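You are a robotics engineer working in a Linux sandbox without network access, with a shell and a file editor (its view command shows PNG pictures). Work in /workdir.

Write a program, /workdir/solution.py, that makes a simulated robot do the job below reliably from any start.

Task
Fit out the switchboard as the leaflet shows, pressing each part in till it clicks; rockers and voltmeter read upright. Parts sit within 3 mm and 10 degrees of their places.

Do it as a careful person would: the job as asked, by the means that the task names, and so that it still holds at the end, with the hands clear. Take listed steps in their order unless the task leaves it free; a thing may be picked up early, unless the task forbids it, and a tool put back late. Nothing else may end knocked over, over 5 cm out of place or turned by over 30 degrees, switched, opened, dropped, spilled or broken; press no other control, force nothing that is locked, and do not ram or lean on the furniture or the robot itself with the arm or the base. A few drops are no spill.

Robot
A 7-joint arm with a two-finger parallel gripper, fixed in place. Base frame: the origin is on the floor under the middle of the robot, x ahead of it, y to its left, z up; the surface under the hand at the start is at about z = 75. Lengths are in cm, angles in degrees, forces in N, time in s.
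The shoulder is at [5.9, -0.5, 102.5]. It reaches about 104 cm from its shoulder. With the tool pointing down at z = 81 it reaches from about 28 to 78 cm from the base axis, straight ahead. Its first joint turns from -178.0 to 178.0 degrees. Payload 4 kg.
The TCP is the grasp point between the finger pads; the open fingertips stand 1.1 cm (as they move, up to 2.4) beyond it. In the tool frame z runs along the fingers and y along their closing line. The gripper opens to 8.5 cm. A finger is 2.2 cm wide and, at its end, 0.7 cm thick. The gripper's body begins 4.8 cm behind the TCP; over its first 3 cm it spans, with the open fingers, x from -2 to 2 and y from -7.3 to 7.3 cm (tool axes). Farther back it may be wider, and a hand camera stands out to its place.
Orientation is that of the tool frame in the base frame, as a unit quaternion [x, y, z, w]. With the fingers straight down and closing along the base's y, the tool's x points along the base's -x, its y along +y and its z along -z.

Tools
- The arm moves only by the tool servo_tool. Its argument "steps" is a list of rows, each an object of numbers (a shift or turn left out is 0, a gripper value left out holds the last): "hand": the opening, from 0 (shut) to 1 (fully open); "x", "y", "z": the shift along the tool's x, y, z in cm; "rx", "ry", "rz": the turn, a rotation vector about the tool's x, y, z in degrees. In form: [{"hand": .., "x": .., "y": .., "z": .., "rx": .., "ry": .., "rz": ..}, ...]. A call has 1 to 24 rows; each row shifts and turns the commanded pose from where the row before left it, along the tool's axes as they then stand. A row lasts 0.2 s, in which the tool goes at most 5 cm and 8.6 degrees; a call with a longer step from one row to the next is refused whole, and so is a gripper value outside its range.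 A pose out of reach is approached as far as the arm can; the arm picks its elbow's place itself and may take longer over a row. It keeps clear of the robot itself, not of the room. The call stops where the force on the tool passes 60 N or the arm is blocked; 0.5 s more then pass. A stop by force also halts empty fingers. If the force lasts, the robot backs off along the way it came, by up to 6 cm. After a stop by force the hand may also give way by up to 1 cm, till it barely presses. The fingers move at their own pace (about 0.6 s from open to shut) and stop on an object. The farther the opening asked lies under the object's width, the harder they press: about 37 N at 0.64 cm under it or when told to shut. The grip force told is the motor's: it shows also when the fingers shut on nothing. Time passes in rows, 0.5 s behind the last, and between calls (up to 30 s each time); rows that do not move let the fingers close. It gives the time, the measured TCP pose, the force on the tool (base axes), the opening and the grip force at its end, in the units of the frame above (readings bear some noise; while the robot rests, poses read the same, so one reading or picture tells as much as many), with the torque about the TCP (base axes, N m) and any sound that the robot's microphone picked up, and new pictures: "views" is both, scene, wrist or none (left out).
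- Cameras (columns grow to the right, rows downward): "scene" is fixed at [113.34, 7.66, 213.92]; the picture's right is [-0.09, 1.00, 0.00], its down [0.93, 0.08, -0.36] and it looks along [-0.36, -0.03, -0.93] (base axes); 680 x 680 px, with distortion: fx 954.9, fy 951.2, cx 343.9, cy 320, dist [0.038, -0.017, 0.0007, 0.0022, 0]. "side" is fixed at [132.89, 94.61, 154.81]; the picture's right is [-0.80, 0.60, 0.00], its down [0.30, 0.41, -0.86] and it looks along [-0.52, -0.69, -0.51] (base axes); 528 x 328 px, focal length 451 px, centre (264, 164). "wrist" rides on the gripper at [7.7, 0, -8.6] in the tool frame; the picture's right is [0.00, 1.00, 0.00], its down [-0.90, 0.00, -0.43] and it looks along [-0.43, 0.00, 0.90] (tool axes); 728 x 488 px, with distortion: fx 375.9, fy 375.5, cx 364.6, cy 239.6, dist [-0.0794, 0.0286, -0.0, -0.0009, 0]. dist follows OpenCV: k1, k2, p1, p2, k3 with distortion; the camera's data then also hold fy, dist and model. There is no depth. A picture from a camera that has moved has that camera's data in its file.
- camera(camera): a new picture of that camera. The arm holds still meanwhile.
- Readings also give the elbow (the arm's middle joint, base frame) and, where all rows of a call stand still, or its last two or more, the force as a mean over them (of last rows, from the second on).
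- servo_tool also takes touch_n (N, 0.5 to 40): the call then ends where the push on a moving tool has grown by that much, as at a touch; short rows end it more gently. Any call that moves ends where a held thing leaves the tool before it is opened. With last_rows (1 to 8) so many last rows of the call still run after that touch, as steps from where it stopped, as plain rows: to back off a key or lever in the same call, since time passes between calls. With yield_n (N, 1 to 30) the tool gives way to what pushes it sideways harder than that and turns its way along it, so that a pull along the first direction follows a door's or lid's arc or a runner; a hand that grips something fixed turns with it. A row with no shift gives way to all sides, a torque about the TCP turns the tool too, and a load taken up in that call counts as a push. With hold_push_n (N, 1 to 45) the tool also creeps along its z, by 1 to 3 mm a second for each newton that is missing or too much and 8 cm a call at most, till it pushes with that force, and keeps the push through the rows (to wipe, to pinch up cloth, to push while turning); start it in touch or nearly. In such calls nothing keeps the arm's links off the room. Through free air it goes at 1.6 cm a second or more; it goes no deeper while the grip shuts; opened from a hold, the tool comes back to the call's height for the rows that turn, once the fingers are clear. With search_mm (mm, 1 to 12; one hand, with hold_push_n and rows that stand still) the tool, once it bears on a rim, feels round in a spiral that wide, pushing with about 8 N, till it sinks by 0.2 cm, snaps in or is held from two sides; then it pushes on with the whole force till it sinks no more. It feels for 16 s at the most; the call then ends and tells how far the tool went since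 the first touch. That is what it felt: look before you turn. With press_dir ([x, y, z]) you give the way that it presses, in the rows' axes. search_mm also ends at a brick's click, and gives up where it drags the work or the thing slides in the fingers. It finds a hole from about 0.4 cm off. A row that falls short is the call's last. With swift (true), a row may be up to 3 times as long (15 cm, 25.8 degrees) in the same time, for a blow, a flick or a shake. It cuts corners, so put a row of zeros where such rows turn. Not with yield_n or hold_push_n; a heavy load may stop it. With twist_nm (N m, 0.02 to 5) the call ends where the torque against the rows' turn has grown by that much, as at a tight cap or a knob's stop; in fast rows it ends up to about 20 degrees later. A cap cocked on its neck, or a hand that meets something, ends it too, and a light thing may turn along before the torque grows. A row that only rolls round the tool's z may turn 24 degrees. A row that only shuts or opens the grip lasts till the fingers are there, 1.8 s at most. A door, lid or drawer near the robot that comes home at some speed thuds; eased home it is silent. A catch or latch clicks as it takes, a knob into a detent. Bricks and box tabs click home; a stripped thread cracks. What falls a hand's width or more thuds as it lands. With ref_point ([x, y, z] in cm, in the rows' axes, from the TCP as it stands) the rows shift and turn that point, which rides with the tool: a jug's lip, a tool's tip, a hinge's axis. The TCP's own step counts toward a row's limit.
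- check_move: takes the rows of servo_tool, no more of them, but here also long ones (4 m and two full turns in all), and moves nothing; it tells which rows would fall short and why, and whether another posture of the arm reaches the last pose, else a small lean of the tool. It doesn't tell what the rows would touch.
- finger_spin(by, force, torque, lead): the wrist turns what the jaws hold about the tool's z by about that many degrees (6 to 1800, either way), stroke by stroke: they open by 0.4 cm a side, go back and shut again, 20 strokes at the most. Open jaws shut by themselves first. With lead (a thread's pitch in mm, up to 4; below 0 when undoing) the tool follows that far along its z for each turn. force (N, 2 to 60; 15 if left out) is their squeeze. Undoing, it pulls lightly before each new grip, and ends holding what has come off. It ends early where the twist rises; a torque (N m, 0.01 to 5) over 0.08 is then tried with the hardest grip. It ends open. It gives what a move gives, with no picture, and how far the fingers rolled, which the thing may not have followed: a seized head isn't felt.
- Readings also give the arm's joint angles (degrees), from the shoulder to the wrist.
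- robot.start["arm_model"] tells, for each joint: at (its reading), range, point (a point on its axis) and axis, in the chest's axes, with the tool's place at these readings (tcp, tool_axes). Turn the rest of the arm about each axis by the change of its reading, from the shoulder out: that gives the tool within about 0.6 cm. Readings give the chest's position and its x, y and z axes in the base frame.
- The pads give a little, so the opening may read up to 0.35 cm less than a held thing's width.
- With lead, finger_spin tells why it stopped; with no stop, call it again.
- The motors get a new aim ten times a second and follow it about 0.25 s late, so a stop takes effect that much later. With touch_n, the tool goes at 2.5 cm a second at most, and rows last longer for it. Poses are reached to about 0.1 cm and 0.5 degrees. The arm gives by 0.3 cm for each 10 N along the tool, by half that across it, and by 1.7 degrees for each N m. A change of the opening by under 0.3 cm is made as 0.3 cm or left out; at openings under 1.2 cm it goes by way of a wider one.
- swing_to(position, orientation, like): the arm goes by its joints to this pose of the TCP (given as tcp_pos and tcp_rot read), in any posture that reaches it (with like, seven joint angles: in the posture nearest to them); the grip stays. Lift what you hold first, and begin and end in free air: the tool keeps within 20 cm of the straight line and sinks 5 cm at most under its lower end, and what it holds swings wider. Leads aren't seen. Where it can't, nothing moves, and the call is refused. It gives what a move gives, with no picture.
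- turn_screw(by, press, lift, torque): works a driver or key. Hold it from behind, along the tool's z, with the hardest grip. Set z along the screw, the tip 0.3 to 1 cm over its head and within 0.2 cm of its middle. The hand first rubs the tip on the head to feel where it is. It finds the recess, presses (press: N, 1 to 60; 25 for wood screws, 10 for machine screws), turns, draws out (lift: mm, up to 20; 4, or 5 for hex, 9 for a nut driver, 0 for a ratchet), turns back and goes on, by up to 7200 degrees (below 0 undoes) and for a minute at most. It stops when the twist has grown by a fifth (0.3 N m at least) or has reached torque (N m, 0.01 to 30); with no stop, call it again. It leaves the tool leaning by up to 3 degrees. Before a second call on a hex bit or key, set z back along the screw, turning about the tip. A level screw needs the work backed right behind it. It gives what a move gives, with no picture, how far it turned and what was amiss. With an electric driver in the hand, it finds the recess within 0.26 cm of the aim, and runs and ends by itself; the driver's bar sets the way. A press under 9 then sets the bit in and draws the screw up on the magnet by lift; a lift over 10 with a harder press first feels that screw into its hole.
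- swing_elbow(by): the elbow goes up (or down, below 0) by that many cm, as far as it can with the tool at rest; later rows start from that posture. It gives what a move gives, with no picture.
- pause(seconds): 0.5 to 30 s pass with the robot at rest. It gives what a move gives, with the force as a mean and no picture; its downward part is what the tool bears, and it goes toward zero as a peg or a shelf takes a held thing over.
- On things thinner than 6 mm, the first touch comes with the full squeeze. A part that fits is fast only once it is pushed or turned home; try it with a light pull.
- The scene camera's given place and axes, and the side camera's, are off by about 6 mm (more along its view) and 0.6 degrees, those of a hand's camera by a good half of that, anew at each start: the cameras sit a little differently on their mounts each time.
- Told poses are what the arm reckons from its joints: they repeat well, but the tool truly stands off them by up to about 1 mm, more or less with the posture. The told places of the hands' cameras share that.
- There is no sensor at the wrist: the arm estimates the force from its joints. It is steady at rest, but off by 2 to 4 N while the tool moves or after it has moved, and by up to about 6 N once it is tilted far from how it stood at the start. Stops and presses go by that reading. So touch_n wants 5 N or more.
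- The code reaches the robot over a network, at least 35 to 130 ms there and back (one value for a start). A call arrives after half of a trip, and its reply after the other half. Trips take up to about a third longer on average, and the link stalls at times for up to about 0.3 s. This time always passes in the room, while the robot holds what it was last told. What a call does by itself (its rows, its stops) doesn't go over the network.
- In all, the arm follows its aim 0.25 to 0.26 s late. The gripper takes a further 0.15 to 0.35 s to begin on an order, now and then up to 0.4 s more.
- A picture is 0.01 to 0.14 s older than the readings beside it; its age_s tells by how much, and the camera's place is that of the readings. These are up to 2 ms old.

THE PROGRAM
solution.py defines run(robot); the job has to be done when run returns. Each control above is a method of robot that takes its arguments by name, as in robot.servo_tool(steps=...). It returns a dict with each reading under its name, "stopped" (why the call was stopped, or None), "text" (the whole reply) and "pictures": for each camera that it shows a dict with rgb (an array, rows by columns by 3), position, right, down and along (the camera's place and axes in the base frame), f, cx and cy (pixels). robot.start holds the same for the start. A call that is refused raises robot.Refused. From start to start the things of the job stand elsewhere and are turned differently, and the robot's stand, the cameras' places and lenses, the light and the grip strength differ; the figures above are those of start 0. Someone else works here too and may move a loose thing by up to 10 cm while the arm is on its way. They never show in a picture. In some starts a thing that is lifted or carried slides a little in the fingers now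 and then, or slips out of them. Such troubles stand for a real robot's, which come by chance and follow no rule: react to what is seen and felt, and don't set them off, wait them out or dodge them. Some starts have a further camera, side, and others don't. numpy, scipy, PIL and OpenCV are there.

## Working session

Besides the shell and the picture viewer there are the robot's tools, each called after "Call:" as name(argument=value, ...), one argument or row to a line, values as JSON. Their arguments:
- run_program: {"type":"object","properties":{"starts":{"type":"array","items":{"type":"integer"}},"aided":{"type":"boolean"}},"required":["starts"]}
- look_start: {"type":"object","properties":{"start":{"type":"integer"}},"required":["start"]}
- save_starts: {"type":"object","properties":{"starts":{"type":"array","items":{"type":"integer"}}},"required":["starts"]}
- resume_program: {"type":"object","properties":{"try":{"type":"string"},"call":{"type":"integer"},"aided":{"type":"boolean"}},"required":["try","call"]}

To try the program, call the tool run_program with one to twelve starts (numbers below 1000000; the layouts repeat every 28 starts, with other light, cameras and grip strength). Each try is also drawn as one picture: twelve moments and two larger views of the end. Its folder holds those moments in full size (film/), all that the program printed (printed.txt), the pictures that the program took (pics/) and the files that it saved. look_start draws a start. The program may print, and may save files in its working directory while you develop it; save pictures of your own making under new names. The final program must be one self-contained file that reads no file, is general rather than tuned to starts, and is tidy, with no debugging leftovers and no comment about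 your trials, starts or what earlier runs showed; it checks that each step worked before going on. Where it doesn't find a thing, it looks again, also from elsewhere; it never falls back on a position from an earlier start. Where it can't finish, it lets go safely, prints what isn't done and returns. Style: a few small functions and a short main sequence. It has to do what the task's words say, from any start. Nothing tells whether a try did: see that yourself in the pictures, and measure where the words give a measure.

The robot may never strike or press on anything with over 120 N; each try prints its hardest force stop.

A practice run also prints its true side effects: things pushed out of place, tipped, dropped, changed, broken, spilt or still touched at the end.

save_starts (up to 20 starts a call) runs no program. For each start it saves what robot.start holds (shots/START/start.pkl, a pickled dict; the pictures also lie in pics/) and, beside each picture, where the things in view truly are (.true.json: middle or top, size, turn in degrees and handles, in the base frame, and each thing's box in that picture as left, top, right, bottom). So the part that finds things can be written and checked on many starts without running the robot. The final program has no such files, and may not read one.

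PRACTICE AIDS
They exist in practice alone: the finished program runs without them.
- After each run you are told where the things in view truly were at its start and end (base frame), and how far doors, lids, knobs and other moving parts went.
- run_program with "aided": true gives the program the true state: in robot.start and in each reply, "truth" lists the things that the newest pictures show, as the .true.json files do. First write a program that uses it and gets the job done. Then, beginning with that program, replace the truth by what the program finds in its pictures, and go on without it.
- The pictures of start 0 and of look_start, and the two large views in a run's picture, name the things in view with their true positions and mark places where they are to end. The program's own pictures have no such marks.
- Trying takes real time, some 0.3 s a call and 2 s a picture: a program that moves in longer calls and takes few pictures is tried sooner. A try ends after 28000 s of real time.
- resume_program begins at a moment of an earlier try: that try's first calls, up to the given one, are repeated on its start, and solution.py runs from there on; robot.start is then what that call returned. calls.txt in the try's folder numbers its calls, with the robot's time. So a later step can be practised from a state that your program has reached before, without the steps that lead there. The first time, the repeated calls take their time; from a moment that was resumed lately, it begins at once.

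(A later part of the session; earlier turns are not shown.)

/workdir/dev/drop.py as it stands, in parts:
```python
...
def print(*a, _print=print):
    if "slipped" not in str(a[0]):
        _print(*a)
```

```bash
cd /workdir; awk '$1>1360 && $1<1394' runs/023_start86/trace.txt | cut -c1-260; grep -n "heard\|went" runs/023_start*/trace.txt | grep search | cut -c1-250 | head -30
```

```text
1360.6    #877 servo_tool n=12  p=[ 29.85 -63.44  81.79] F=[-1.7  0.7  0.5] gap=3.49 el=113 j3=-1 j7=-68 
1360.6 hover 259 sup 0.78 [-0.06  0.06  0.05] tilt 90/90 yaw -144/30
1360.6 refit 260 [-0.06  0.06  0.05] tilt 90/90 yaw -68/30
1362.8    #879 servo_tool n=7 {'touch_n': 7} p=[ 29.83 -63.36  78.68] F=[-3.2 -0.2  0.6] gap=3.49 el=112 j3=-1 j7=-66 
1364.0    #880 servo_tool n=1  p=[ 29.83 -63.37  78.7 ] F=[-3.1 -0.5  1. ] gap=1.99 el=112 j3=-1 j7=-65 
1365.2    #881 servo_tool n=3  p=[ 29.85 -63.31  81.69] F=[-2.9  0.1  0.3] gap=1.99 el=113 j3=-1 j7=-67 
1368.3    #882 servo_tool n=12  p=[ 44.31 -53.38  85.07] F=[-3.9 -1.   1.9] gap=1.99 el=115 j3=-17 j7=9 
1371.3    #883 servo_tool n=12  p=[ 56.48 -40.64  84.44] F=[-3.2  0.5  1.2] gap=1.99 el=113 j3=-41 j7=91 
1373.4    #884 swing_elbow n=0 {'by': 30} p=[ 56.48 -40.6   84.45] F=[-5.   0.9  0.2] gap=1.99 el=116 j3=-3 j7=104 
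1375.0    #885 servo_tool n=5  p=[ 58.6  -37.72  82.52] F=[-3.5 -0.2  0.3] gap=1.99 el=115 j3=-6 j7=124 
1375.0 carried 261 sup 0.29 case 0.00 [ 0.03 -0.04  0.06] tilt 0/1 yaw 46/-135
1376.7    #887 servo_tool n=6 {'touch_n': 7} p=[ 58.61 -37.66  81.63] F=[-3.1  1.   1.9] gap=1.99 el=115 j3=-6 j7=125 stopped in row 5: the force on the tool changed by as much as was asked; the commanded pose now lies on the ro
1377.8    #888 servo_tool n=4 {'touch_n': 7} p=[ 58.61 -37.61  81.58] F=[-2.8  0.8  1.9] gap=1.99 el=115 j3=-6 j7=125 stopped in row 3: the force on the tool changed by as much as was asked; the commanded pose now lies on the ro
1379.4    #889 servo_tool n=5 {'hold_push_n': 9} p=[ 58.64 -37.63  81.48] F=[-1.7  2.6  9.3] gap=1.99 el=115 j3=-6 j7=125 
1391.8    #890 servo_tool n=5 {'hold_push_n': 10, 'search_mm': 4} p=[ 59.53 -36.96  81.06] F=[-7.4 -0.6  9.7] gap=1.99 el=112 j3=-8 j7=124 the tool went since the first touch: [0.88, 0.68, -0.42] 
1393.4    #891 servo_tool n=5 {'hold_push_n': 3} p=[ 59.67 -36.77  81.07] F=[-3.6 -0.3  1.7] gap=1.99 el=112 j3=-8 j7=123 
1393.4 SETBACK red breaker <run_path>.Setback: it could not be set down there
runs/023_start84/trace.txt:699:1024.5    #663 servo_tool n=5 {'hold_push_n': 10, 'search_mm': 3} p=[61.97 -3.94 82.39] F=[-0.1  0.3  2. ] gap=2.0 el=132 j3=-2 j7=-5 the tool went since the first touch: [-0.16, -0.17, -0.66] stopped in row 5: it sank 
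runs/023_start84/trace.txt:854:1238.7    #809 servo_tool n=5 {'hold_push_n': 10, 'search_mm': 3} p=[70.91 -4.96 82.42] F=[0.3 1.7 1.5] gap=2.0 el=125 j3=-1 j7=-2 the tool went since the first touch: [0.03, -0.08, -0.68] stopped in row 5: it sank and 
runs/023_start84/trace.txt:879:1288.1    #835 servo_tool n=5 {'hold_push_n': 10, 'search_mm': 3} p=[62.06 -3.88 82.59] F=[-0.9  1.1  7. ] gap=3.8 el=133 j3=2 j7=-1 the tool went since the first touch: [-0.06, -0.01, -0.05] 
runs/023_start85/trace.txt:514: 771.3    #491 servo_tool n=5 {'hold_push_n': 10, 'search_mm': 4} p=[58.52 17.93 79.82] F=[1.3 0.6 1.8] gap=2.01 el=124 j3=-16 j7=136 the tool went since the first touch: [-0.02, 0.06, -0.7] stopped in row 5: it sank an
runs/023_start85/trace.txt:537: 804.2    #513 servo_tool n=5 {'hold_push_n': 10, 'search_mm': 3} p=[68.58 -7.9  82.33] F=[ 0.9 -0.3  0.9] gap=2.01 el=126 j3=19 j7=7 the tool went since the first touch: [-0.31, 0.08, -0.7] stopped in row 5: it sank an
runs/023_start85/trace.txt:748:1107.3    #711 servo_tool n=5 {'hold_push_n': 10, 'search_mm': 3} p=[59.89 -6.27 82.53] F=[ 0.1 -0.2  1.8] gap=2.01 el=133 j3=1 j7=-2 the tool went since the first touch: [-0.34, 0.06, -0.7] stopped in row 5: it sank an
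runs/023_start85/trace.txt:839:1235.7    #797 servo_tool n=5 {'hold_push_n': 10, 'search_mm': 3} p=[51.52 -4.67 82.47] F=[-0.6 -2.   1.5] gap=2.01 el=137 j3=2 j7=-2 the tool went since the first touch: [-0.01, 0.16, -0.67] stopped in row 5: it sank a
runs/023_start86/trace.txt:938:1391.8    #890 servo_tool n=5 {'hold_push_n': 10, 'search_mm': 4} p=[ 59.53 -36.96  81.06] F=[-7.4 -0.6  9.7] gap=1.99 el=112 j3=-8 j7=124 the tool went since the first touch: [0.88, 0.68, -0.42] 
runs/023_start86/trace.txt:970:1446.3    #920 servo_tool n=5 {'hold_push_n': 10, 'search_mm': 4} p=[ 59.34 -37.06  81.12] F=[-3.   2.   9.2] gap=1.99 el=112 j3=-9 j7=123 the tool went since the first touch: [0.71, 0.54, -0.38] 
runs/023_start88/trace.txt:419: 654.8    #404 servo_tool n=5 {'hold_push_n': 10, 'search_mm': 3} p=[67.6  -6.86 83.23] F=[-2.8  0.7  6.1] gap=2.0 el=126 j3=29 j7=-68 the tool went since the first touch: [0.12, 0.05, -0.29] 
runs/023_start88/trace.txt:427: 682.6    #412 servo_tool n=5 {'hold_push_n': 10, 'search_mm': 5} p=[67.04 -7.08 82.56] F=[ 0.6 -0.6  7.2] gap=2.0 el=127 j3=27 j7=-64 the tool went since the first touch: [-0.53, -0.17, -0.44] 
runs/023_start88/trace.txt:527: 839.4    #511 servo_tool n=5 {'hold_push_n': 10, 'search_mm': 3} p=[67.29 -6.98 82.29] F=[-1.2 -1.3  1.9] gap=0.68 el=128 j3=22 j7=19 the tool went since the first touch: [-0.26, -0.09, -0.68] stopped in row 5: it sank
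runs/023_start88/trace.txt:586: 932.1    #565 servo_tool n=5 {'hold_push_n': 10, 'search_mm': 4} p=[67.25 -0.26 81.48] F=[-0.4  1.  -1.6] gap=2.0 el=117 j3=22 j7=60 the tool went since the first touch: [-0.32, -0.22, -0.62] stopped in row 5: it sank 
runs/023_start88/trace.txt:607: 966.4    #585 servo_tool n=5 {'hold_push_n': 10, 'search_mm': 3} p=[67.23 -2.73 82.23] F=[0.3 0.1 1.8] gap=0.68 el=128 j3=20 j7=16 the tool went since the first touch: [-0.26, -0.26, -0.68] stopped in row 5: it sank an
runs/023_start88/trace.txt:629: 999.5    #606 servo_tool n=5 {'hold_push_n': 10, 'search_mm': 3} p=[67.32  1.78 82.44] F=[ 0.7  0.8 -0.2] gap=0.68 el=128 j3=22 j7=11 the tool went since the first touch: [-0.17, -0.13, -0.67] stopped in row 5: it sank
runs/023_start88/trace.txt:651:1030.1    #627 servo_tool n=5 {'hold_push_n': 10, 'search_mm': 3} p=[67.36  6.16 82.46] F=[ 0.5 -0.2  1.4] gap=2.0 el=128 j3=-1 j7=85 the tool went since the first touch: [-0.13, -0.06, -0.6] stopped in row 5: it sank a
runs/023_start88/trace.txt:699:1107.6    #675 servo_tool n=5 {'hold_push_n': 10, 'search_mm': 3} p=[67.25 -2.77 83.21] F=[1.8 0.1 0.5] gap=3.83 el=129 j3=7 j7=-82 the tool went since the first touch: [-0.25, -0.28, -0.48] stopped in row 5: it sank an
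runs/023_start90/trace.txt:179: 357.6    #179 servo_tool n=5 {'hold_push_n': 10, 'search_mm': 3} p=[57.56 13.53 82.69] F=[ 1.7 -0.7  4.7] gap=0.18 el=119 j3=-22 j7=-22 the tool went since the first touch: [0.91, -0.09, 0.37] heard: snap stopped in ro
runs/023_start90/trace.txt:556: 901.9    #535 servo_tool n=5 {'hold_push_n': 10, 'search_mm': 3} p=[67.84 -0.47 82.26] F=[ 1.8 -0.9 -1. ] gap=2.0 el=127 j3=8 j7=90 the tool went since the first touch: [-0.01, 0.24, -0.59] stopped in row 5: it sank an
runs/023_start90/trace.txt:574: 932.1    #552 servo_tool n=5 {'hold_push_n': 10, 'search_mm': 4} p=[67.56 -0.16 82.67] F=[1.7 0.1 1.3] gap=2.0 el=128 j3=5 j7=86 the tool went since the first touch: [-0.25, 0.54, -0.59] stopped in row 5: it sank and b
runs/023_start90/trace.txt:599: 971.8    #576 servo_tool n=5 {'hold_push_n': 10, 'search_mm': 3} p=[67.65 -0.08 82.98] F=[ 1.4 -1.8  0.4] gap=2.0 el=127 j3=-26 j7=73 the tool went since the first touch: [-0.14, 0.54, -0.71] stopped in row 5: it sank 
runs/023_start90/trace.txt:607: 987.1    #584 servo_tool n=5 {'hold_push_n': 10, 'search_mm': 5} p=[67.88 -0.51 82.96] F=[-0.9  0.7  0.4] gap=2.0 el=127 j3=-26 j7=74 the tool went since the first touch: [0.11, 0.15, -0.6] stopped in row 5: it sank an
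runs/023_start90/trace.txt:688:1114.4    #665 servo_tool n=5 {'hold_push_n': 10, 'search_mm': 3} p=[67.66 -0.86 82.24] F=[-0.6 -0.4  1.9] gap=2.0 el=127 j3=30 j7=-75 the tool went since the first touch: [-0.13, -0.2, -0.69] stopped in row 5: it sank 
runs/023_start91/trace.txt:420: 656.7    #401 servo_tool n=5 {'hold_push_n': 10, 'search_mm': 3} p=[62.68 -3.15 82.1 ] F=[0.3 0.8 2.4] gap=2.28 el=131 j3=9 j7=6 the tool went since the first touch: [-0.25, 0.18, -1.59] stopped in row 5: it sank and b
runs/023_start91/trace.txt:731:1115.8    #702 servo_tool n=5 {'hold_push_n': 10, 'search_mm': 4} p=[69.84 -0.82 81.41] F=[-0.4  0.3  0.9] gap=2.01 el=113 j3=18 j7=63 the tool went since the first touch: [0.05, 0.29, -0.72] stopped in row 5: it sank a
runs/023_start91/trace.txt:861:1311.6    #824 servo_tool n=5 {'hold_push_n': 10, 'search_mm': 4} p=[69.56 -1.56 81.53] F=[-0.7  0.2  1.8] gap=2.01 el=118 j3=-25 j7=113 the tool went since the first touch: [-0.21, -0.14, -0.55] stopped in row 5: it sa
runs/023_start91/trace.txt:885:1350.9    #847 servo_tool n=5 {'hold_push_n': 10, 'search_mm': 3} p=[69.65  0.77 82.28] F=[-0.5 -0.1  1.6] gap=2.01 el=126 j3=-16 j7=79 the tool went since the first touch: [-0.21, -0.12, -0.68] stopped in row 5: it san
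runs/023_start92/trace.txt:73: 139.7    #75 servo_tool n=5 {'hold_push_n': 10, 'search_mm': 3} p=[58.4  -3.38 81.84] F=[1.7 0.7 4.2] gap=3.56 el=134 j3=4 j7=6 the tool went since the first touch: [0.35, 0.09, -1.55] stopped in row 5: it sank and bear
runs/023_start92/trace.txt:379: 604.1    #362 servo_tool n=5 {'hold_push_n': 10, 'search_mm': 3} p=[54.18  2.98 82.07] F=[1.6 1.7 4.6] gap=2.29 el=135 j3=-17 j7=76 the tool went since the first touch: [-0.12, 0.0, -1.5] stopped in row 5: it sank and 
runs/023_start92/trace.txt:509: 798.2    #484 servo_tool n=5 {'hold_push_n': 10, 'search_mm': 3} p=[62.92  9.94 82.67] F=[ 1.2 -1.5  3. ] gap=0.68 el=131 j3=4 j7=83 the tool went since the first touch: [-0.1, 0.18, -0.7] stopped in row 5: it sank and
```

```bash
cd /workdir; cat > dev/t18.py <<'E'
# per final seating: in-hand error, tool error at the end, searches
import sys,os,re,numpy as np
from collections import defaultdict
for tag in sys.argv[1:]:
    S=defaultdict(list)
    for run in sorted(os.listdir('/workdir/runs')):
        if not run.startswith(tag): continue
        cur=None
        for l in open(f'/workdir/runs/{run}/trace.txt'):
            w=l.split()
            if len(w)<2: continue
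            if w[1]=='PLAN':
                cur=None
                if ' seat ' in l:
                    name=l.split(' seat ')[0].split()[-1]; cur=dict(run=run,t=w[0],n=0,ax=l.split(' seat ')[1][0],fail=0,went=[]); S[name].append(cur)
            elif cur is not None:
                if 'search_mm' in l:
                    cur['n']+=1; m=re.search(r'first touch: \[([^\]]*)\]',l); cur['went'].append(m and m.group(1))
                if 'did not click' in l: cur['fail']=1
    for k,v in S.items():
        print(tag,k,len(v),'searched',sum(c['n']>0 for c in v),'twice',[(c['run'][4:],c['t'],c['ax']) for c in v if c['n']>1],'fail',[(c['run'][4:],c['t']) for c in v if c['fail']])
E
python3 dev/t18.py 015 018 022 023
```

```text
015 voltmeter 13 searched 1 twice [('start19', '57.5', 'X')] fail [('start19', '57.5')]
015 outlet 12 searched 0 twice [] fail []
015 cap 12 searched 0 twice [] fail []
015 rocker 60 searched 5 twice [] fail []
015 breaker 58 searched 11 twice [] fail []
015 cover 10 searched 0 twice [] fail []
018 voltmeter 18 searched 0 twice [] fail []
018 outlet 11 searched 0 twice [] fail []
018 cap 12 searched 0 twice [] fail []
018 rocker 50 searched 7 twice [] fail []
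018 breaker 50 searched 12 twice [] fail []
018 cover 16 searched 0 twice [] fail [('start30', '749.2'), ('start30', '805.0'), ('start30', '858.3'), ('start30', '945.7'), ('start30', '998.2')]
022 voltmeter 13 searched 1 twice [] fail []
022 outlet 13 searched 1 twice [] fail []
022 cap 14 searched 0 twice [] fail []
022 rocker 56 searched 11 twice [('start60', '419.2', 'X')] fail [('start60', '419.2')]
022 breaker 68 searched 8 twice [('start63', '579.4', 'Y'), ('start73', '932.0', 'X'), ('start73', '1013.3', 'X')] fail [('start63', '579.4'), ('start73', '932.0'), ('start73', '1013.3')]
022 cover 33 searched 5 twice [('start63', '876.8', 'Y'), ('start63', '994.2', 'Y'), ('start63', '1074.0', 'Y'), ('start63', '1154.7', 'Y'), ('start63', '1238.7', 'Y')] fail [('start63', '876.8'), ('start63', '994.2'), ('start63', '1074.0'), ('start63', '1154.7'), ('start63', '1238.7')]
023 voltmeter 12 searched 0 twice [] fail []
023 outlet 10 searched 2 twice [] fail []
023 cap 15 searched 0 twice [] fail [('start84', '137.0')]
023 rocker 51 searched 3 twice [] fail []
023 breaker 72 searched 16 twice [('start88', '615.5', 'Y'), ('start90', '881.0', 'Y'), ('start90', '947.1', 'Y')] fail [('start88', '615.5'), ('start90', '881.0'), ('start90', '947.1')]
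023 cover 14 searched 2 twice [] fail []
```

```bash
cd /workdir; s(){ awk -v a=$2 -v b=$3 '$1>=a && $1<=b' runs/023_start$1/trace.txt | grep -v "servo_tool n=[0-9]*  p=.*j7=[-0-9]* $" | sed 's/servo_tool//; s/el=.*j7=[-0-9]*//' | cut -c1-215; echo; }; s 84 137 200; s 88 600 740
```

```text
 137.0 update 16 cap size 22 cpu 0.9 seen [-0.1   0.26 -0.25] tilt 22/18 yaw -3/-63
 137.0 PLAN 17 cap seat X w3.3+1.5 tilt 22>0 readable True tip [0.   0.5  0.24] pick [68.6   8.4  83.16] place [68.15  8.62 82.78] cpu 3.6
 148.7 hover 18 sup 0.45 [-0.1   0.26 -0.25] tilt 22/18 yaw -3/-63
 148.7 refit 19 [-0.11  0.25 -0.26] tilt 21/18 yaw 2/-63
 150.6    #87  n=6 {'touch_n': 7} p=[68.62  8.45 83.2 ] F=[ 0.6 -1.1  1.1] gap=4.84  
 157.7 carried 20 sup 0.04 case 0.92 [-0.24 -0.04 -0.3 ] tilt 0/38 yaw 98/39
 159.7    #93  n=6 {'touch_n': 7} p=[68.3   8.54 83.33] F=[0.5 0.4 5.2] gap=3.28  
 161.2    #94  n=5 {'hold_push_n': 9} p=[68.35  8.58 83.29] F=[-0.2 -0.2  8.5] gap=3.28  
 162.8    #95  n=5 {'hold_push_n': 26} p=[68.39  8.58 83.25] F=[-6.  -1.3 25.7] gap=3.28  
 164.3    #96  n=5 {'hold_push_n': 4} p=[68.34  8.56 83.3 ] F=[0.5 0.5 4.8] gap=3.28  
 168.8    #99  n=6 {'touch_n': 7} p=[68.29  8.54 83.33] F=[ 1.  -0.1  5.6] gap=3.28  
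 170.3    #100  n=5 {'hold_push_n': 9} p=[68.33  8.55 83.29] F=[ 0.9 -0.1  8.3] gap=3.28  
 171.9    #101  n=5 {'hold_push_n': 33} p=[68.4   8.54 83.23] F=[-8.3 -1.8 31.6] gap=3.28  
 173.4    #102  n=5 {'hold_push_n': 4} p=[68.34  8.56 83.29] F=[1.7 0.  3.9] gap=3.28  
 176.2 SETBACK cap <run_path>.Setback: it did not click
 179.9 carried 21 sup 0.03 case 0.69 [-0.25  0.13 -0.24] tilt 0/35 yaw 61/0
 182.0    #108  n=7 {'touch_n': 7} p=[ 63.1  -26.25  79.42] F=[-1.5 -0.4  3.8] gap=3.28  
 190.1    #113 swing_elbow n=0 {'by': 30} p=[ 57.   -22.37  85.31] F=[-1.3  0.6  0.4] gap=8.48  
 191.8 update 22 cap size 22 cpu 1.2 seen [-0.06  0.13  0.04] tilt 0/0 yaw -7/-3
 191.8 PLAN 23 cap seat Y w3.3+1.5 tilt 0>0 readable True tip [ 0.   -0.    0.24] pick [ 64.34 -26.77  79.33] place [68.64  8.69 82.78] cpu 1.3
 198.2 hover 24 sup 0.88 [-0.06  0.13  0.04] tilt 0/0 yaw -7/-3
 198.2 refit 25 [-0.06  0.12  0.04] tilt 0/0 yaw -7/-3

 600.3    #381  n=5 {'hold_push_n': 3} p=[67.53 -4.49 81.37] F=[1.9 2.3 2.6] gap=2.0  
 613.7    #387 swing_elbow n=0 {'by': 30} p=[59.8  -7.11 87.68] F=[ 0.5 -0.2  0. ] gap=8.52  
 615.5 update 92 orange breaker size 22 cpu 1.1 seen [ 0.66 -0.2   0.06] tilt 7/0 yaw 90/90
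 615.5 PLAN 93 orange breaker seat Y w2.0+1.5 tilt 7>0 readable True tip [-0.   0.   0.6] pick [68.   -6.77 82.27] place [67.49 -6.91 82.03] cpu 0.1
 621.1 hover 94 sup 0.20 [ 0.66 -0.2   0.06] tilt 7/0 yaw -90/90
 621.1 refit 95 [ 0.69 -0.25  0.01] tilt 9/0 yaw -90/90
 623.3    #394  n=7 {'touch_n': 7} p=[68.02 -6.73 82.21] F=[ 0.8 -0.2 -1.2] gap=3.52  
 633.1 carried 96 sup 0.26 case 0.73 [-0.01  0.27  0.08] tilt 0/9 yaw 90/-90
 635.2    #401  n=6 {'touch_n': 7} p=[67.41 -6.9  83.54] F=[ 0.3  0.7 -0.9] gap=2.0  stopped in row 6: the force on the tool changed by as much as was asked; the commanded pose now lies on the ro
 636.4    #402  n=3 {'touch_n': 7} p=[67.43 -6.92 83.52] F=[ 0.6  0.8 -0.9] gap=2.0  stopped in row 3: the force on the tool changed by as much as was asked; the commanded pose now lies on the ro
 638.0    #403  n=5 {'hold_push_n': 9} p=[67.46 -6.9  83.53] F=[-3.1  1.4  9.7] gap=2.0  
 654.8    #404  n=5 {'hold_push_n': 10, 'search_mm': 3} p=[67.6  -6.86 83.23] F=[-2.8  0.7  6.1] gap=2.0  the tool went since the first touch: [0.12, 0.05, -0.29] 
 656.4    #405  n=5 {'hold_push_n': 26} p=[67.64 -6.56 83.02] F=[-9.4  3.9 24.1] gap=2.0  
 658.0    #406  n=5 {'hold_push_n': 4} p=[67.68 -6.65 83.  ] F=[-0.4  1.4  3.1] gap=2.0  
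 662.9    #409  n=6 {'touch_n': 7} p=[67.58 -6.94 83.  ] F=[0.5 0.9 0.8] gap=2.0  stopped in row 6: the force on the tool changed by as much as was asked; the commanded pose now lies on the ro
 664.1    #410  n=2 {'touch_n': 7} p=[67.57 -6.95 83.  ] F=[0.8 0.1 0.2] gap=2.0  stopped in row 2: the force on the tool changed by as much as was asked; the commanded pose now lies on the ro
 665.8    #411  n=5 {'hold_push_n': 9} p=[67.57 -6.94 82.99] F=[-2.6  0.9  9. ] gap=2.0  
 682.6    #412  n=5 {'hold_push_n': 10, 'search_mm': 5} p=[67.04 -7.08 82.56] F=[ 0.6 -0.6  7.2] gap=2.0  the tool went since the first touch: [-0.53, -0.17, -0.44] 
 684.2    #413  n=5 {'hold_push_n': 33} p=[67.04 -6.61 81.4 ] F=[-7.8  6.  25.3] gap=2.0  
 685.8    #414  n=5 {'hold_push_n': 4} p=[67.04 -6.7  81.44] F=[1.  3.7 4. ] gap=2.0  
 689.2 SETBACK orange breaker <run_path>.Setback: it did not click
 696.5 carried 97 sup 0.05 case 0.70 [-0.04 -0.87 -0.74] tilt 8/71 yaw -91/92
 698.7    #421  n=7 {'touch_n': 7} p=[68.16 -6.74 82.09] F=[ 0.8 -0.1 -0.3] gap=2.0  
 709.8    #427 swing_elbow n=0 {'by': 30} p=[69.35  0.49 87.88] F=[ 0.6  1.1 -2.1] gap=8.52  
 711.6 update 98 orange breaker size 22 cpu 1.1 seen [ 0.05 -0.    0.05] tilt 90/90 yaw 67/146
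 711.6 PLAN 99 orange breaker mat Y w2.0+1.5 tilt 37>53 readable False tip [0.48 0.   0.78] pick [67.83 -8.23 81.78] place [67.49 -4.48 81.24] cpu 2.4
 720.1 hover 100 sup 0.54 [ 0.05 -0.    0.05] tilt 90/90 yaw 67/146
 720.1 refit 101 [ 0.   -0.01  0.05] tilt 90/90 yaw 14/146
 722.3    #434  n=7 {'touch_n': 7} p=[67.74 -8.26 81.73] F=[-0.1 -0.4 -0.5] gap=3.52  
 730.7    #439 swing_elbow n=0 {'by': 30} p=[67.49 -4.46 84.24] F=[ 0.6  0.8 -3. ] gap=2.0  
 730.7 carried 102 sup 0.43 case 0.75 [0.09 0.02 0.1 ] tilt 0/0 yaw 90/90
 732.8    #441  n=6 {'touch_n': 7} p=[67.51 -4.47 81.54] F=[-0.1  1.3 -2.7] gap=2.0  
 734.4    #442  n=5 {'hold_push_n': 9} p=[67.53 -4.41 81.41] F=[-4.4  3.6  9.7] gap=2.0  
 736.0    #443  n=5 {'hold_push_n': 3} p=[67.53 -4.44 81.44] F=[-1.6  1.8  1.6] gap=2.0  
```

```bash
cd /workdir; s(){ awk -v a=$2 -v b=$3 '$1>=a && $1<=b' runs/023_start$1/trace.txt | grep -v "servo_tool n=[0-9]*  p=.*j7=[-0-9]* $" | sed 's/servo_tool//; s/el=.*j7=[-0-9]*//' | cut -c1-215; echo; }; s 90 870 1040;  s 90 335 375
```

```text
 870.5    #516  n=5 {'hold_push_n': 9} p=[67.93  1.63 81.45] F=[-2.9 -0.3  9.1] gap=2.0  
 872.0    #517  n=5 {'hold_push_n': 3} p=[67.93  1.62 81.46] F=[-0.5 -0.8  3.1] gap=2.0  
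 881.0 update 126 orange breaker size 22 cpu 0.6 seen [-0.03  0.05 -0.19] tilt 0/0 yaw 82/87
 881.0 PLAN 127 orange breaker seat Y w2.0+1.5 tilt 0>0 readable True tip [-0.    0.    0.85] pick [67.77 -0.65 82.28] place [67.78 -0.7  82.28] cpu 0.2
 885.7 hover 128 sup 0.41 [-0.03  0.05 -0.19] tilt 0/0 yaw 82/87
 885.7 refit 129 [-0.01 -0.04 -0.19] tilt 0/0 yaw 82/87
 887.8    #528  n=7 {'touch_n': 7} p=[67.74 -0.7  82.16] F=[ 1.6 -0.1  0.7] gap=3.48  
 891.2 carried 130 sup 0.21 case 0.78 [ 0.01  0.04 -0.27] tilt 0/1 yaw 87/92
 893.1    #533  n=6 {'touch_n': 7} p=[67.83 -0.72 82.86] F=[2.7 0.9 2.2] gap=2.04  
 894.6    #534  n=5 {'hold_push_n': 9} p=[67.84 -0.72 82.86] F=[-1.3  0.3  8.8] gap=2.04  
 901.9    #535  n=5 {'hold_push_n': 10, 'search_mm': 3} p=[67.84 -0.47 82.26] F=[ 1.8 -0.9 -1. ] gap=2.0  the tool went since the first touch: [-0.01, 0.24, -0.59] stopped in row 5: it sank and bears again, or is he
 903.5    #536  n=5 {'hold_push_n': 26} p=[67.83 -0.52 81.95] F=[-9.  -0.1 24. ] gap=2.0  
 905.0    #537  n=5 {'hold_push_n': 4} p=[67.84 -0.52 81.95] F=[-1.8 -0.6  3.7] gap=2.0  
 910.4    #540  n=6 {'touch_n': 7} p=[67.74 -0.71 82.76] F=[1.8 0.  0.6] gap=2.0  stopped in row 6: the force on the tool changed by as much as was asked; the commanded pose now lies on the ro
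 912.0    #541  n=5 {'hold_push_n': 9} p=[67.74 -0.7  82.75] F=[-1.9  0.3  9.3] gap=2.0  
 913.5    #542  n=5 {'hold_push_n': 33} p=[67.77 -0.49 82.61] F=[-9.8  2.2 31.8] gap=2.0  
 915.0    #543  n=5 {'hold_push_n': 4} p=[67.8  -0.49 82.62] F=[0.9 1.7 3.4] gap=2.0  
 917.9 SETBACK orange breaker <run_path>.Setback: it did not click
 919.8 carried 131 sup 0.16 case 0.79 [ 0.    0.26 -0.41] tilt 0/11 yaw 82/82
 921.9    #549  n=6 {'touch_n': 7} p=[67.8  -0.68 83.26] F=[0.4 0.3 2.6] gap=2.0  stopped in row 6: the force on the tool changed by as much as was asked; the commanded pose now lies on the ro
 923.2    #550  n=2 {'touch_n': 7} p=[67.79 -0.7  83.26] F=[1.1 0.2 2.5] gap=2.0  stopped in row 2: the force on the tool changed by as much as was asked; the commanded pose now lies on the ro
 924.8    #551  n=5 {'hold_push_n': 9} p=[67.8  -0.69 83.26] F=[-1.4  0.5  8.8] gap=2.0  
 932.1    #552  n=5 {'hold_push_n': 10, 'search_mm': 4} p=[67.56 -0.16 82.67] F=[1.7 0.1 1.3] gap=2.0  the tool went since the first touch: [-0.25, 0.54, -0.59] stopped in row 5: it sank and bears again, or is held 
 933.6    #553  n=5 {'hold_push_n': 3} p=[67.56 -0.16 82.66] F=[0.9 0.  3.2] gap=2.0  
 941.9    #558 swing_elbow n=0 {'by': 30} p=[67.72  3.62 86.98] F=[ 0.6 -0.7  1.1] gap=8.51  
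 947.1    #562 swing_elbow n=0 {'by': 30} p=[60.15  0.41 87.78] F=[ 0.4 -1.2 -0.1] gap=8.51  
 947.1 update 132 orange breaker size 22 cpu 0.7 seen [ 0.39  0.23 -0.39] tilt 0/19 yaw 89/87
 947.1 PLAN 133 orange breaker seat Y w2.0+1.5 tilt 0>0 readable True tip [-0.    0.    0.85] pick [68.39 -0.47 82.28] place [67.78 -0.7  82.28] cpu 0.2
 955.0 hover 134 sup 0.22 [ 0.39  0.23 -0.39] tilt 0/19 yaw 89/87
 955.0 refit 135 [ 0.4   0.24 -0.39] tilt 0/19 yaw 89/87
 957.1    #568  n=7 {'touch_n': 7} p=[68.44 -0.42 82.19] F=[-0.4 -0.7  1.1] gap=3.55  
 960.4 carried 136 sup 0.28 case 0.77 [ 0.18  0.24 -0.07] tilt 0/12 yaw 87/87
 962.3    #573  n=6 {'touch_n': 7} p=[67.77 -0.64 83.72] F=[-0.5 -1.   0.9] gap=2.11  stopped in row 6: the force on the tool changed by as much as was asked; the commanded pose now lies on the ro
 963.4    #574  n=3 {'touch_n': 7} p=[67.77 -0.64 83.72] F=[ 0.2 -1.3  0.3] gap=2.11  stopped in row 3: the force on the tool changed by as much as was asked; the commanded pose now lies on the ro
 965.0    #575  n=5 {'hold_push_n': 9} p=[67.78 -0.63 83.71] F=[-3.1 -1.3  9.4] gap=2.11  
 971.8    #576  n=5 {'hold_push_n': 10, 'search_mm': 3} p=[67.65 -0.08 82.98] F=[ 1.4 -1.8  0.4] gap=2.0  the tool went since the first touch: [-0.14, 0.54, -0.71] stopped in row 5: it sank and bears again, or is he
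 973.4    #577  n=5 {'hold_push_n': 26} p=[67.66 -0.07 82.97] F=[-8.2 -2.2 26.1] gap=2.0  
 974.9    #578  n=5 {'hold_push_n': 4} p=[67.67 -0.08 82.98] F=[-0.1 -1.7  4.2] gap=2.0  
 979.4    #581  n=6 {'touch_n': 7} p=[67.77 -0.69 83.55] F=[-0.1 -1.   1.1] gap=2.0  stopped in row 6: the force on the tool changed by as much as was asked; the commanded pose now lies on the ro
 980.5    #582  n=2 {'touch_n': 7} p=[67.77 -0.68 83.55] F=[0.2 0.  0.9] gap=2.0  stopped in row 2: the force on the tool changed by as much as was asked; the commanded pose now lies on the ro
 982.0    #583  n=5 {'hold_push_n': 9} p=[67.77 -0.67 83.55] F=[-3.1  0.   9.4] gap=2.0  
 987.1    #584  n=5 {'hold_push_n': 10, 'search_mm': 5} p=[67.88 -0.51 82.96] F=[-0.9  0.7  0.4] gap=2.0  the tool went since the first touch: [0.11, 0.15, -0.6] stopped in row 5: it sank and bears again, or is held
 988.7    #585  n=5 {'hold_push_n': 33} p=[67.86 -0.45 82.02] F=[-11.6  -0.9  28.3] gap=2.0  
 990.2    #586  n=5 {'hold_push_n': 4} p=[67.86 -0.46 82.03] F=[-1.8 -0.5  3.6] gap=2.0  
 993.3 SETBACK orange breaker <run_path>.Setback: it did not click
 995.3 carried 137 sup 0.16 case 0.79 [-0.02  0.24 -0.28] tilt 0/6 yaw 89/89
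 997.3    #592  n=7 {'touch_n': 7} p=[68.36 -0.46 83.47] F=[-1.8 -0.2  0.9] gap=2.0  stopped in row 7: the force on the tool changed by as much as was asked; the commanded pose now lies on the ro
 998.4    #593  n=3 {'touch_n': 7} p=[68.38 -0.45 83.47] F=[-1.5 -0.3  0.8] gap=2.0  stopped in row 3: the force on the tool changed by as much as was asked; the commanded pose now lies on the ro
1001.1 carried 138 sup 0.06 case 0.88 [ 0.17  0.19 -0.25] tilt 0/7 yaw 60/60
1003.2    #597  n=7 {'touch_n': 7} p=[ 67.48 -14.54  80.55] F=[ 0.5 -0.9  1.5] gap=2.0  
1011.1 update 139 orange breaker size 22 cpu 0.8 seen [0.04 0.1  0.05] tilt 90/90 yaw -133/61
1011.1 PLAN 140 orange breaker mat Y w2.0+1.5 tilt 37>53 readable False tip [-0.48  0.    0.78] pick [ 68.53 -12.23  78.68] place [67.9   1.72 81.24] cpu 0.6
1017.5 hover 141 sup 0.74 [0.04 0.1  0.05] tilt 90/90 yaw -133/61
1017.5 refit 142 [0.06 0.09 0.05] tilt 90/90 yaw -91/61
1019.4    #608  n=6 {'touch_n': 7} p=[ 68.58 -12.26  78.67] F=[-0.3 -0.6 -0.4] gap=3.55  
1028.1 carried 143 sup 0.41 case 0.81 [0.04 0.   0.12] tilt 0/1 yaw -92/-93
1030.0    #614  n=6 {'touch_n': 7} p=[67.96  1.71 81.57] F=[-0.4 -2.   1. ] gap=2.0  
1031.5    #615  n=5 {'hold_push_n': 9} p=[67.96  1.7  81.48] F=[-1.9 -2.3  9.6] gap=2.0  
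1033.1    #616  n=5 {'hold_push_n': 3} p=[67.96  1.69 81.51] F=[ 0.3 -2.5  2.9] gap=2.0  

 336.0 hover 39 sup 0.80 [0.05 0.04 0.04] tilt 76/76 yaw -24/-65
 336.0 refit 40 [0.05 0.05 0.04] tilt 76/76 yaw -24/-65
 338.1    #171  n=6 {'touch_n': 7} p=[ 69.63 -19.8   79.56] F=[ 0.2 -1.2 -0.5] gap=5.25  
 346.5 carried 41 sup 0.40 case 0.81 [ 0.13 -0.08  0.16] tilt 0/1 yaw 117/31
 348.9    #177  n=5 {'touch_n': 7} p=[56.63 13.61 82.36] F=[ 2.5 -0.3  5. ] gap=3.33  
 350.4    #178  n=5 {'hold_push_n': 9} p=[56.64 13.63 82.34] F=[ 2.  -1.   9.6] gap=3.33  
 357.6    #179  n=5 {'hold_push_n': 10, 'search_mm': 3} p=[57.56 13.53 82.69] F=[ 1.7 -0.7  4.7] gap=0.18  the tool went since the first touch: [0.91, -0.09, 0.37] heard: snap stopped in row 5: the held thing left t
 358.4    #180  n=5 {'hold_push_n': 26} p=[57.52 13.56 82.67] F=[ 1.  -0.2  3. ] gap=0.0  stopped in row 2: the held thing left the tool; the commanded pose is now the measured one
 359.9    #181  n=5 {'hold_push_n': 4} p=[57.53 13.56 82.67] F=[-0.1 -0.1  5. ] gap=0.0  
 368.8    #186 swing_elbow n=0 {'by': 30} p=[ 61.79 -11.34  85.38] F=[0.8 0.2 0.6] gap=8.47  
 370.4 update 42 cap size 22 cpu 0.2 seen [-0.02  0.07  0.04] tilt 0/0 yaw -2/9
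 370.4 PLAN 43 cap seat Y w3.3+1.5 tilt 0>0 readable True tip [ 0.   -0.    0.24] pick [ 65.78 -14.63  79.33] place [55.28 13.73 82.78] cpu 1.7
```

```bash
cd /workdir; ls; wc -l src/*; cat mk.sh; cat src/a_head.py src/b_parts.py
```

```text
__pycache__
dev
geo.py
mk.sh
mont.py
pics
runs
shots
solution.py
src
start0
v
   84 src/a_head.py
  111 src/b_parts.py
  217 src/c_see.py
  309 src/d_find.py
   91 src/e_body.py
  125 src/f_bench.py
  255 src/g_plan.py
  111 src/h_arm.py
  310 src/i_job.py
 1613 total
#!/bin/sh
# dev build: sources + logging tail;  "final": sources only, without the note() hooks
cd /workdir
if [ "$1" = final ]; then cat src/*.py | grep -v '^ *note(' > solution.py; else cat src/*.py dev/tail.py $2 > solution.py; fi
python3 -m py_compile solution.py && wc -l solution.py
"""Fit out the pontoon switchboard as its leaflet shows.

Each part is found by fitting its shape to hand-camera pictures, stood up on a
free spot of the mat if it lies, set over its place and pressed in till it clicks.
Lengths are in cm and angles in degrees; a pose is a 4 x 4 matrix in the base frame.
"""
import itertools
import math
import re
from collections import namedtuple
from contextlib import suppress
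from dataclasses import dataclass, field
from functools import lru_cache

import cv2
import numpy as np
from numpy.linalg import inv, norm
from scipy.spatial.transform import Rotation

# ---------------------------------------------------------------- geometry

X, Y, Z = np.eye(3)


def unit(v):
    return np.asarray(v, float) / norm(v)


def turn(axis, degrees):
    return cv2.Rodrigues(math.radians(degrees) * np.asarray(axis, float))[0]


def pose(place=(0, 0, 0), axes=np.eye(3)):
    T = np.eye(4)
    T[:3, :3], T[:3, 3] = axes, place
    return T


def apply(T, points):
    return np.asarray(points, float) @ T[:3, :3].T + T[:3, 3]


def shifted(T, by):
    return pose(T[:3, 3] + by, T[:3, :3])


def twisted(T, twist):
    """T moved by a shift and a rotation vector (radians) about its own origin."""
    return pose(T[:3, 3] + twist[:3], cv2.Rodrigues(twist[3:])[0] @ T[:3, :3])


def rotation_vector(R):
    return Rotation.from_matrix(R).as_rotvec(degrees=True)


def angle(a, b):
    return math.degrees(math.acos(np.clip(unit(a) @ unit(b), -1, 1)))


def heading(v):
    return math.degrees(math.atan2(v[1], v[0]))


def wrap(degrees):
    return (degrees + 180) % 360 - 180


def facing(direction):
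    """The shortest turn that takes the z axis to this direction."""
    return turn(unit(np.cross(Z, direction) + 1e-9 * X), angle(Z, direction))


def slab(width, length, *heights, at=(0, 0)):
    """Corners of a rectangle at each of the heights."""
    return np.array([(at[0] + a * width / 2, at[1] + b * length / 2, z)
                     for z in heights for a in (-1, 1) for b in (-1, 1)], float)


def disc(diameter, *heights, at=(0, 0)):
    """Points on a circle at each of the heights."""
    a = np.linspace(0, 2 * np.pi, 32, endpoint=False)
    return np.vstack([np.c_[at[0] + diameter / 2 * np.cos(a), at[1] + diameter / 2 * np.sin(a), 0 * a + z]
                      for z in heights])


# ---------------------------------------------------------------- the things of the job

TABLE, BOARD_TOP, HOLDER_TOP, PANEL = 75.0, 75.9, 77.5, 79.0
PITCH, ROCKER_ROW, BREAKER_ROW, ROUND_ROW = 4.4, 0.4, -6.4, 6.8    # places on the panel; its +y reads as up
LEAFLET_LEAN = turn(X, 63)
BUTTON = np.array([0, 0.55, 1.87])    # the dark button on a breaker

# A shape is a list of convex pieces, each a paint (None if it hardly shows) and its corners.
CASE = ([("light", np.vstack([disc(2, 0, at=(x, y)) for x in (-11.5, 11.5) for y in (-9.5, 9.5)]))]
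        + [("dark", disc(2.96, 0.001, at=(x, ROUND_ROW))) for x in (-5, 5)]
        + [("dark", slab(2.12, 3.67, 0.001, at=(k * PITCH, ROCKER_ROW))) for k in range(-2, 3)]
        + [("dark", slab(0.76, 2.06, 0.001, at=(k * PITCH, BREAKER_ROW))) for k in range(-2, 3)])
BOARD = [("wood", slab(24, 26, -0.9, 0))]
LEAFLET = [("white", slab(42, 29.7, 0, 0.01, at=(0, 14.85)) @ LEAFLET_LEAN.T)]


# A way to take a part: the line the fingers close along, the width there, the points that the pads
# can bear on, and whether it will do to press the part in.
Grip = namedtuple("Grip", "axis width zone firm")


@dataclass(eq=False)
class Part:
    """A part's own origin lies where it comes to bear, and its z points out of its seat."""
    name: str
    kind: str
    pieces: list
    grips: list
    lying: list              # the directions in it that can point up while it lies on its side
    seat: tuple              # on the panel
    spins: tuple             # the turns about its z in which it may be seated
    where: np.ndarray = None
    readable: bool = True    # False while it is not known which way up it reads
    slot: np.ndarray = None  # its place in the holder
    misses: list = field(default_factory=list)    # where the fingers have shut on nothing
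    seated: bool = False
    setbacks: int = 0

    @property
    def corners(self):
        return np.vstack([corners for _, corners in self.pieces])

    @property
    def middle(self):
        return (self.corners.min(0) + self.corners.max(0)) / 2

    @property
    def centre(self):
        return apply(self.where, self.middle)

    @property
    def head(self):
        """The pieces that still show when it stands in a hole."""
        return [(paint, np.maximum(c, [-99, -99, 0])) for paint, c in self.pieces if c[:, 2].max() > 0]


def face(low, high):
    """Points spread evenly between two corners."""
    return np.array(list(itertools.product(*[np.unique(np.linspace(a, b, 7)) for a, b in zip(low, high)])))


def tipped(leans, spins):
    return [turn(Z, spin) @ turn(Y, lean) @ Z for lean in leans for spin in spins]


def round_part(name, pieces, leans, seat, spins):
    corners = np.vstack([c for _, c in pieces])
    low, (radius, _, top) = corners[:, 2].min(), corners.max(0)
    rim = face((0, -0.2, 0.1), (0, 0.2, top - 0.05))
    grips = [Grip(turn(Z, a) @ X, 2 * radius, rim @ turn(Z, a).T, True) for a in range(0, 180, 15)]
    grips.append(Grip(Z, top - low, face((-0.9, -0.9, 0), (0.9, 0.9, 0)) + (top + low) / 2 * Z, False))
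    return Part(name, name, pieces, grips, tipped(leans, range(0, 360, 15)), seat, spins)


def rocker(colour, slot):
    paddle = np.vstack([slab(2.25, 3.95, 0.34), slab(2.25, 0, 1.05, at=(0, -1.97)), slab(2.25, 0.7, 1.5, at=(0, 1.62))])
    pieces = [("black", slab(2.1, 3.56, -1.78, 0)), (colour, slab(2.5, 4.36, 0, 0.34)), (colour, paddle)]
    grips = [Grip(X, 2.4, face((0, -1, 0.3), (0, 1, 1.25)), True),
             Grip(Y, 4.3, face((-1.05, 0, 0), (1.05, 0, 0.9)), True),
             Grip(Z, 3.2, face((-1, -0.4, -0.15), (1, 1.7, -0.15)), False)]
    return Part(f"{colour} rocker", "rocker", pieces, grips, tipped([82], (0, 180)), (slot * PITCH, ROCKER_ROW, 0), (0,))


def breaker(colour, slot):
    grips = [Grip(X, 0.7, face((0, -0.95, 0.5), (0, 0.95, 1.8)), True), Grip(Y, 2.0, face((-0.3, 0, 0.5), (0.3, 0, 1.8)), True)]
    pieces = [*[("metal", slab(0.1, 0.55, -1.45, -0.85, at=(0, y))) for y in (-0.47, 0.47)],
              ("dark", BUTTON + disc(0.42, 0)), (colour, slab(0.7, 2, -0.85, 1.85))]
    return Part(f"{colour} breaker", "breaker", pieces, grips, [X, -X, Y, -Y], (slot * PITCH, BREAKER_ROW, 0), (0, 180))


def cover():
    grips = [Grip(Y, 3.8, face((x - 1, 0, 1), (x + 1, 0, 2.7)), x == 0) for x in (0, -2, 2, -4, 4)]
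    pieces = [(None, np.vstack([slab(23.3, 3.8, 0, 2.8), slab(8, 3.8, 0, 2.8)])), ("smoke", slab(23.3, 3.8, 2.81))]
    return Part("cover", "cover", pieces, grips, [], (0, BREAKER_ROW, 0), (0, 180))


def leaflet_parts():
    """The parts in the leaflet's order, each with its place."""
    any_spin, body = tuple(range(0, 360, 15)), ("black", disc(2.86, -1.76, 0))
    dial = [body, ("metal", disc(3.7, 0, 1.2)), ("white", disc(3.5, 1.21))]
    return [round_part("voltmeter", dial, [76], (-5, ROUND_ROW, 0), (0,)),
            round_part("outlet", [body, ("black", disc(3.68, 0, 1.2))], [76], (5, ROUND_ROW, 0), any_spin),
            round_part("cap", [("red", disc(2.05, -0.85, 0)), ("red", disc(3.28, 0, 1.02))], [54, 90], (5, ROUND_ROW, 1.2), any_spin),
            *[rocker(colour, k - 2) for k, colour in enumerate(["green", "white", "blue", "red", "yellow"])],
            *[breaker(colour, k - 2) for k, colour in enumerate(["orange", "orange", "red", "red", "blue"])],
            cover()]


def one_of(kind):
    return next(part for part in leaflet_parts() if part.kind == kind)
```

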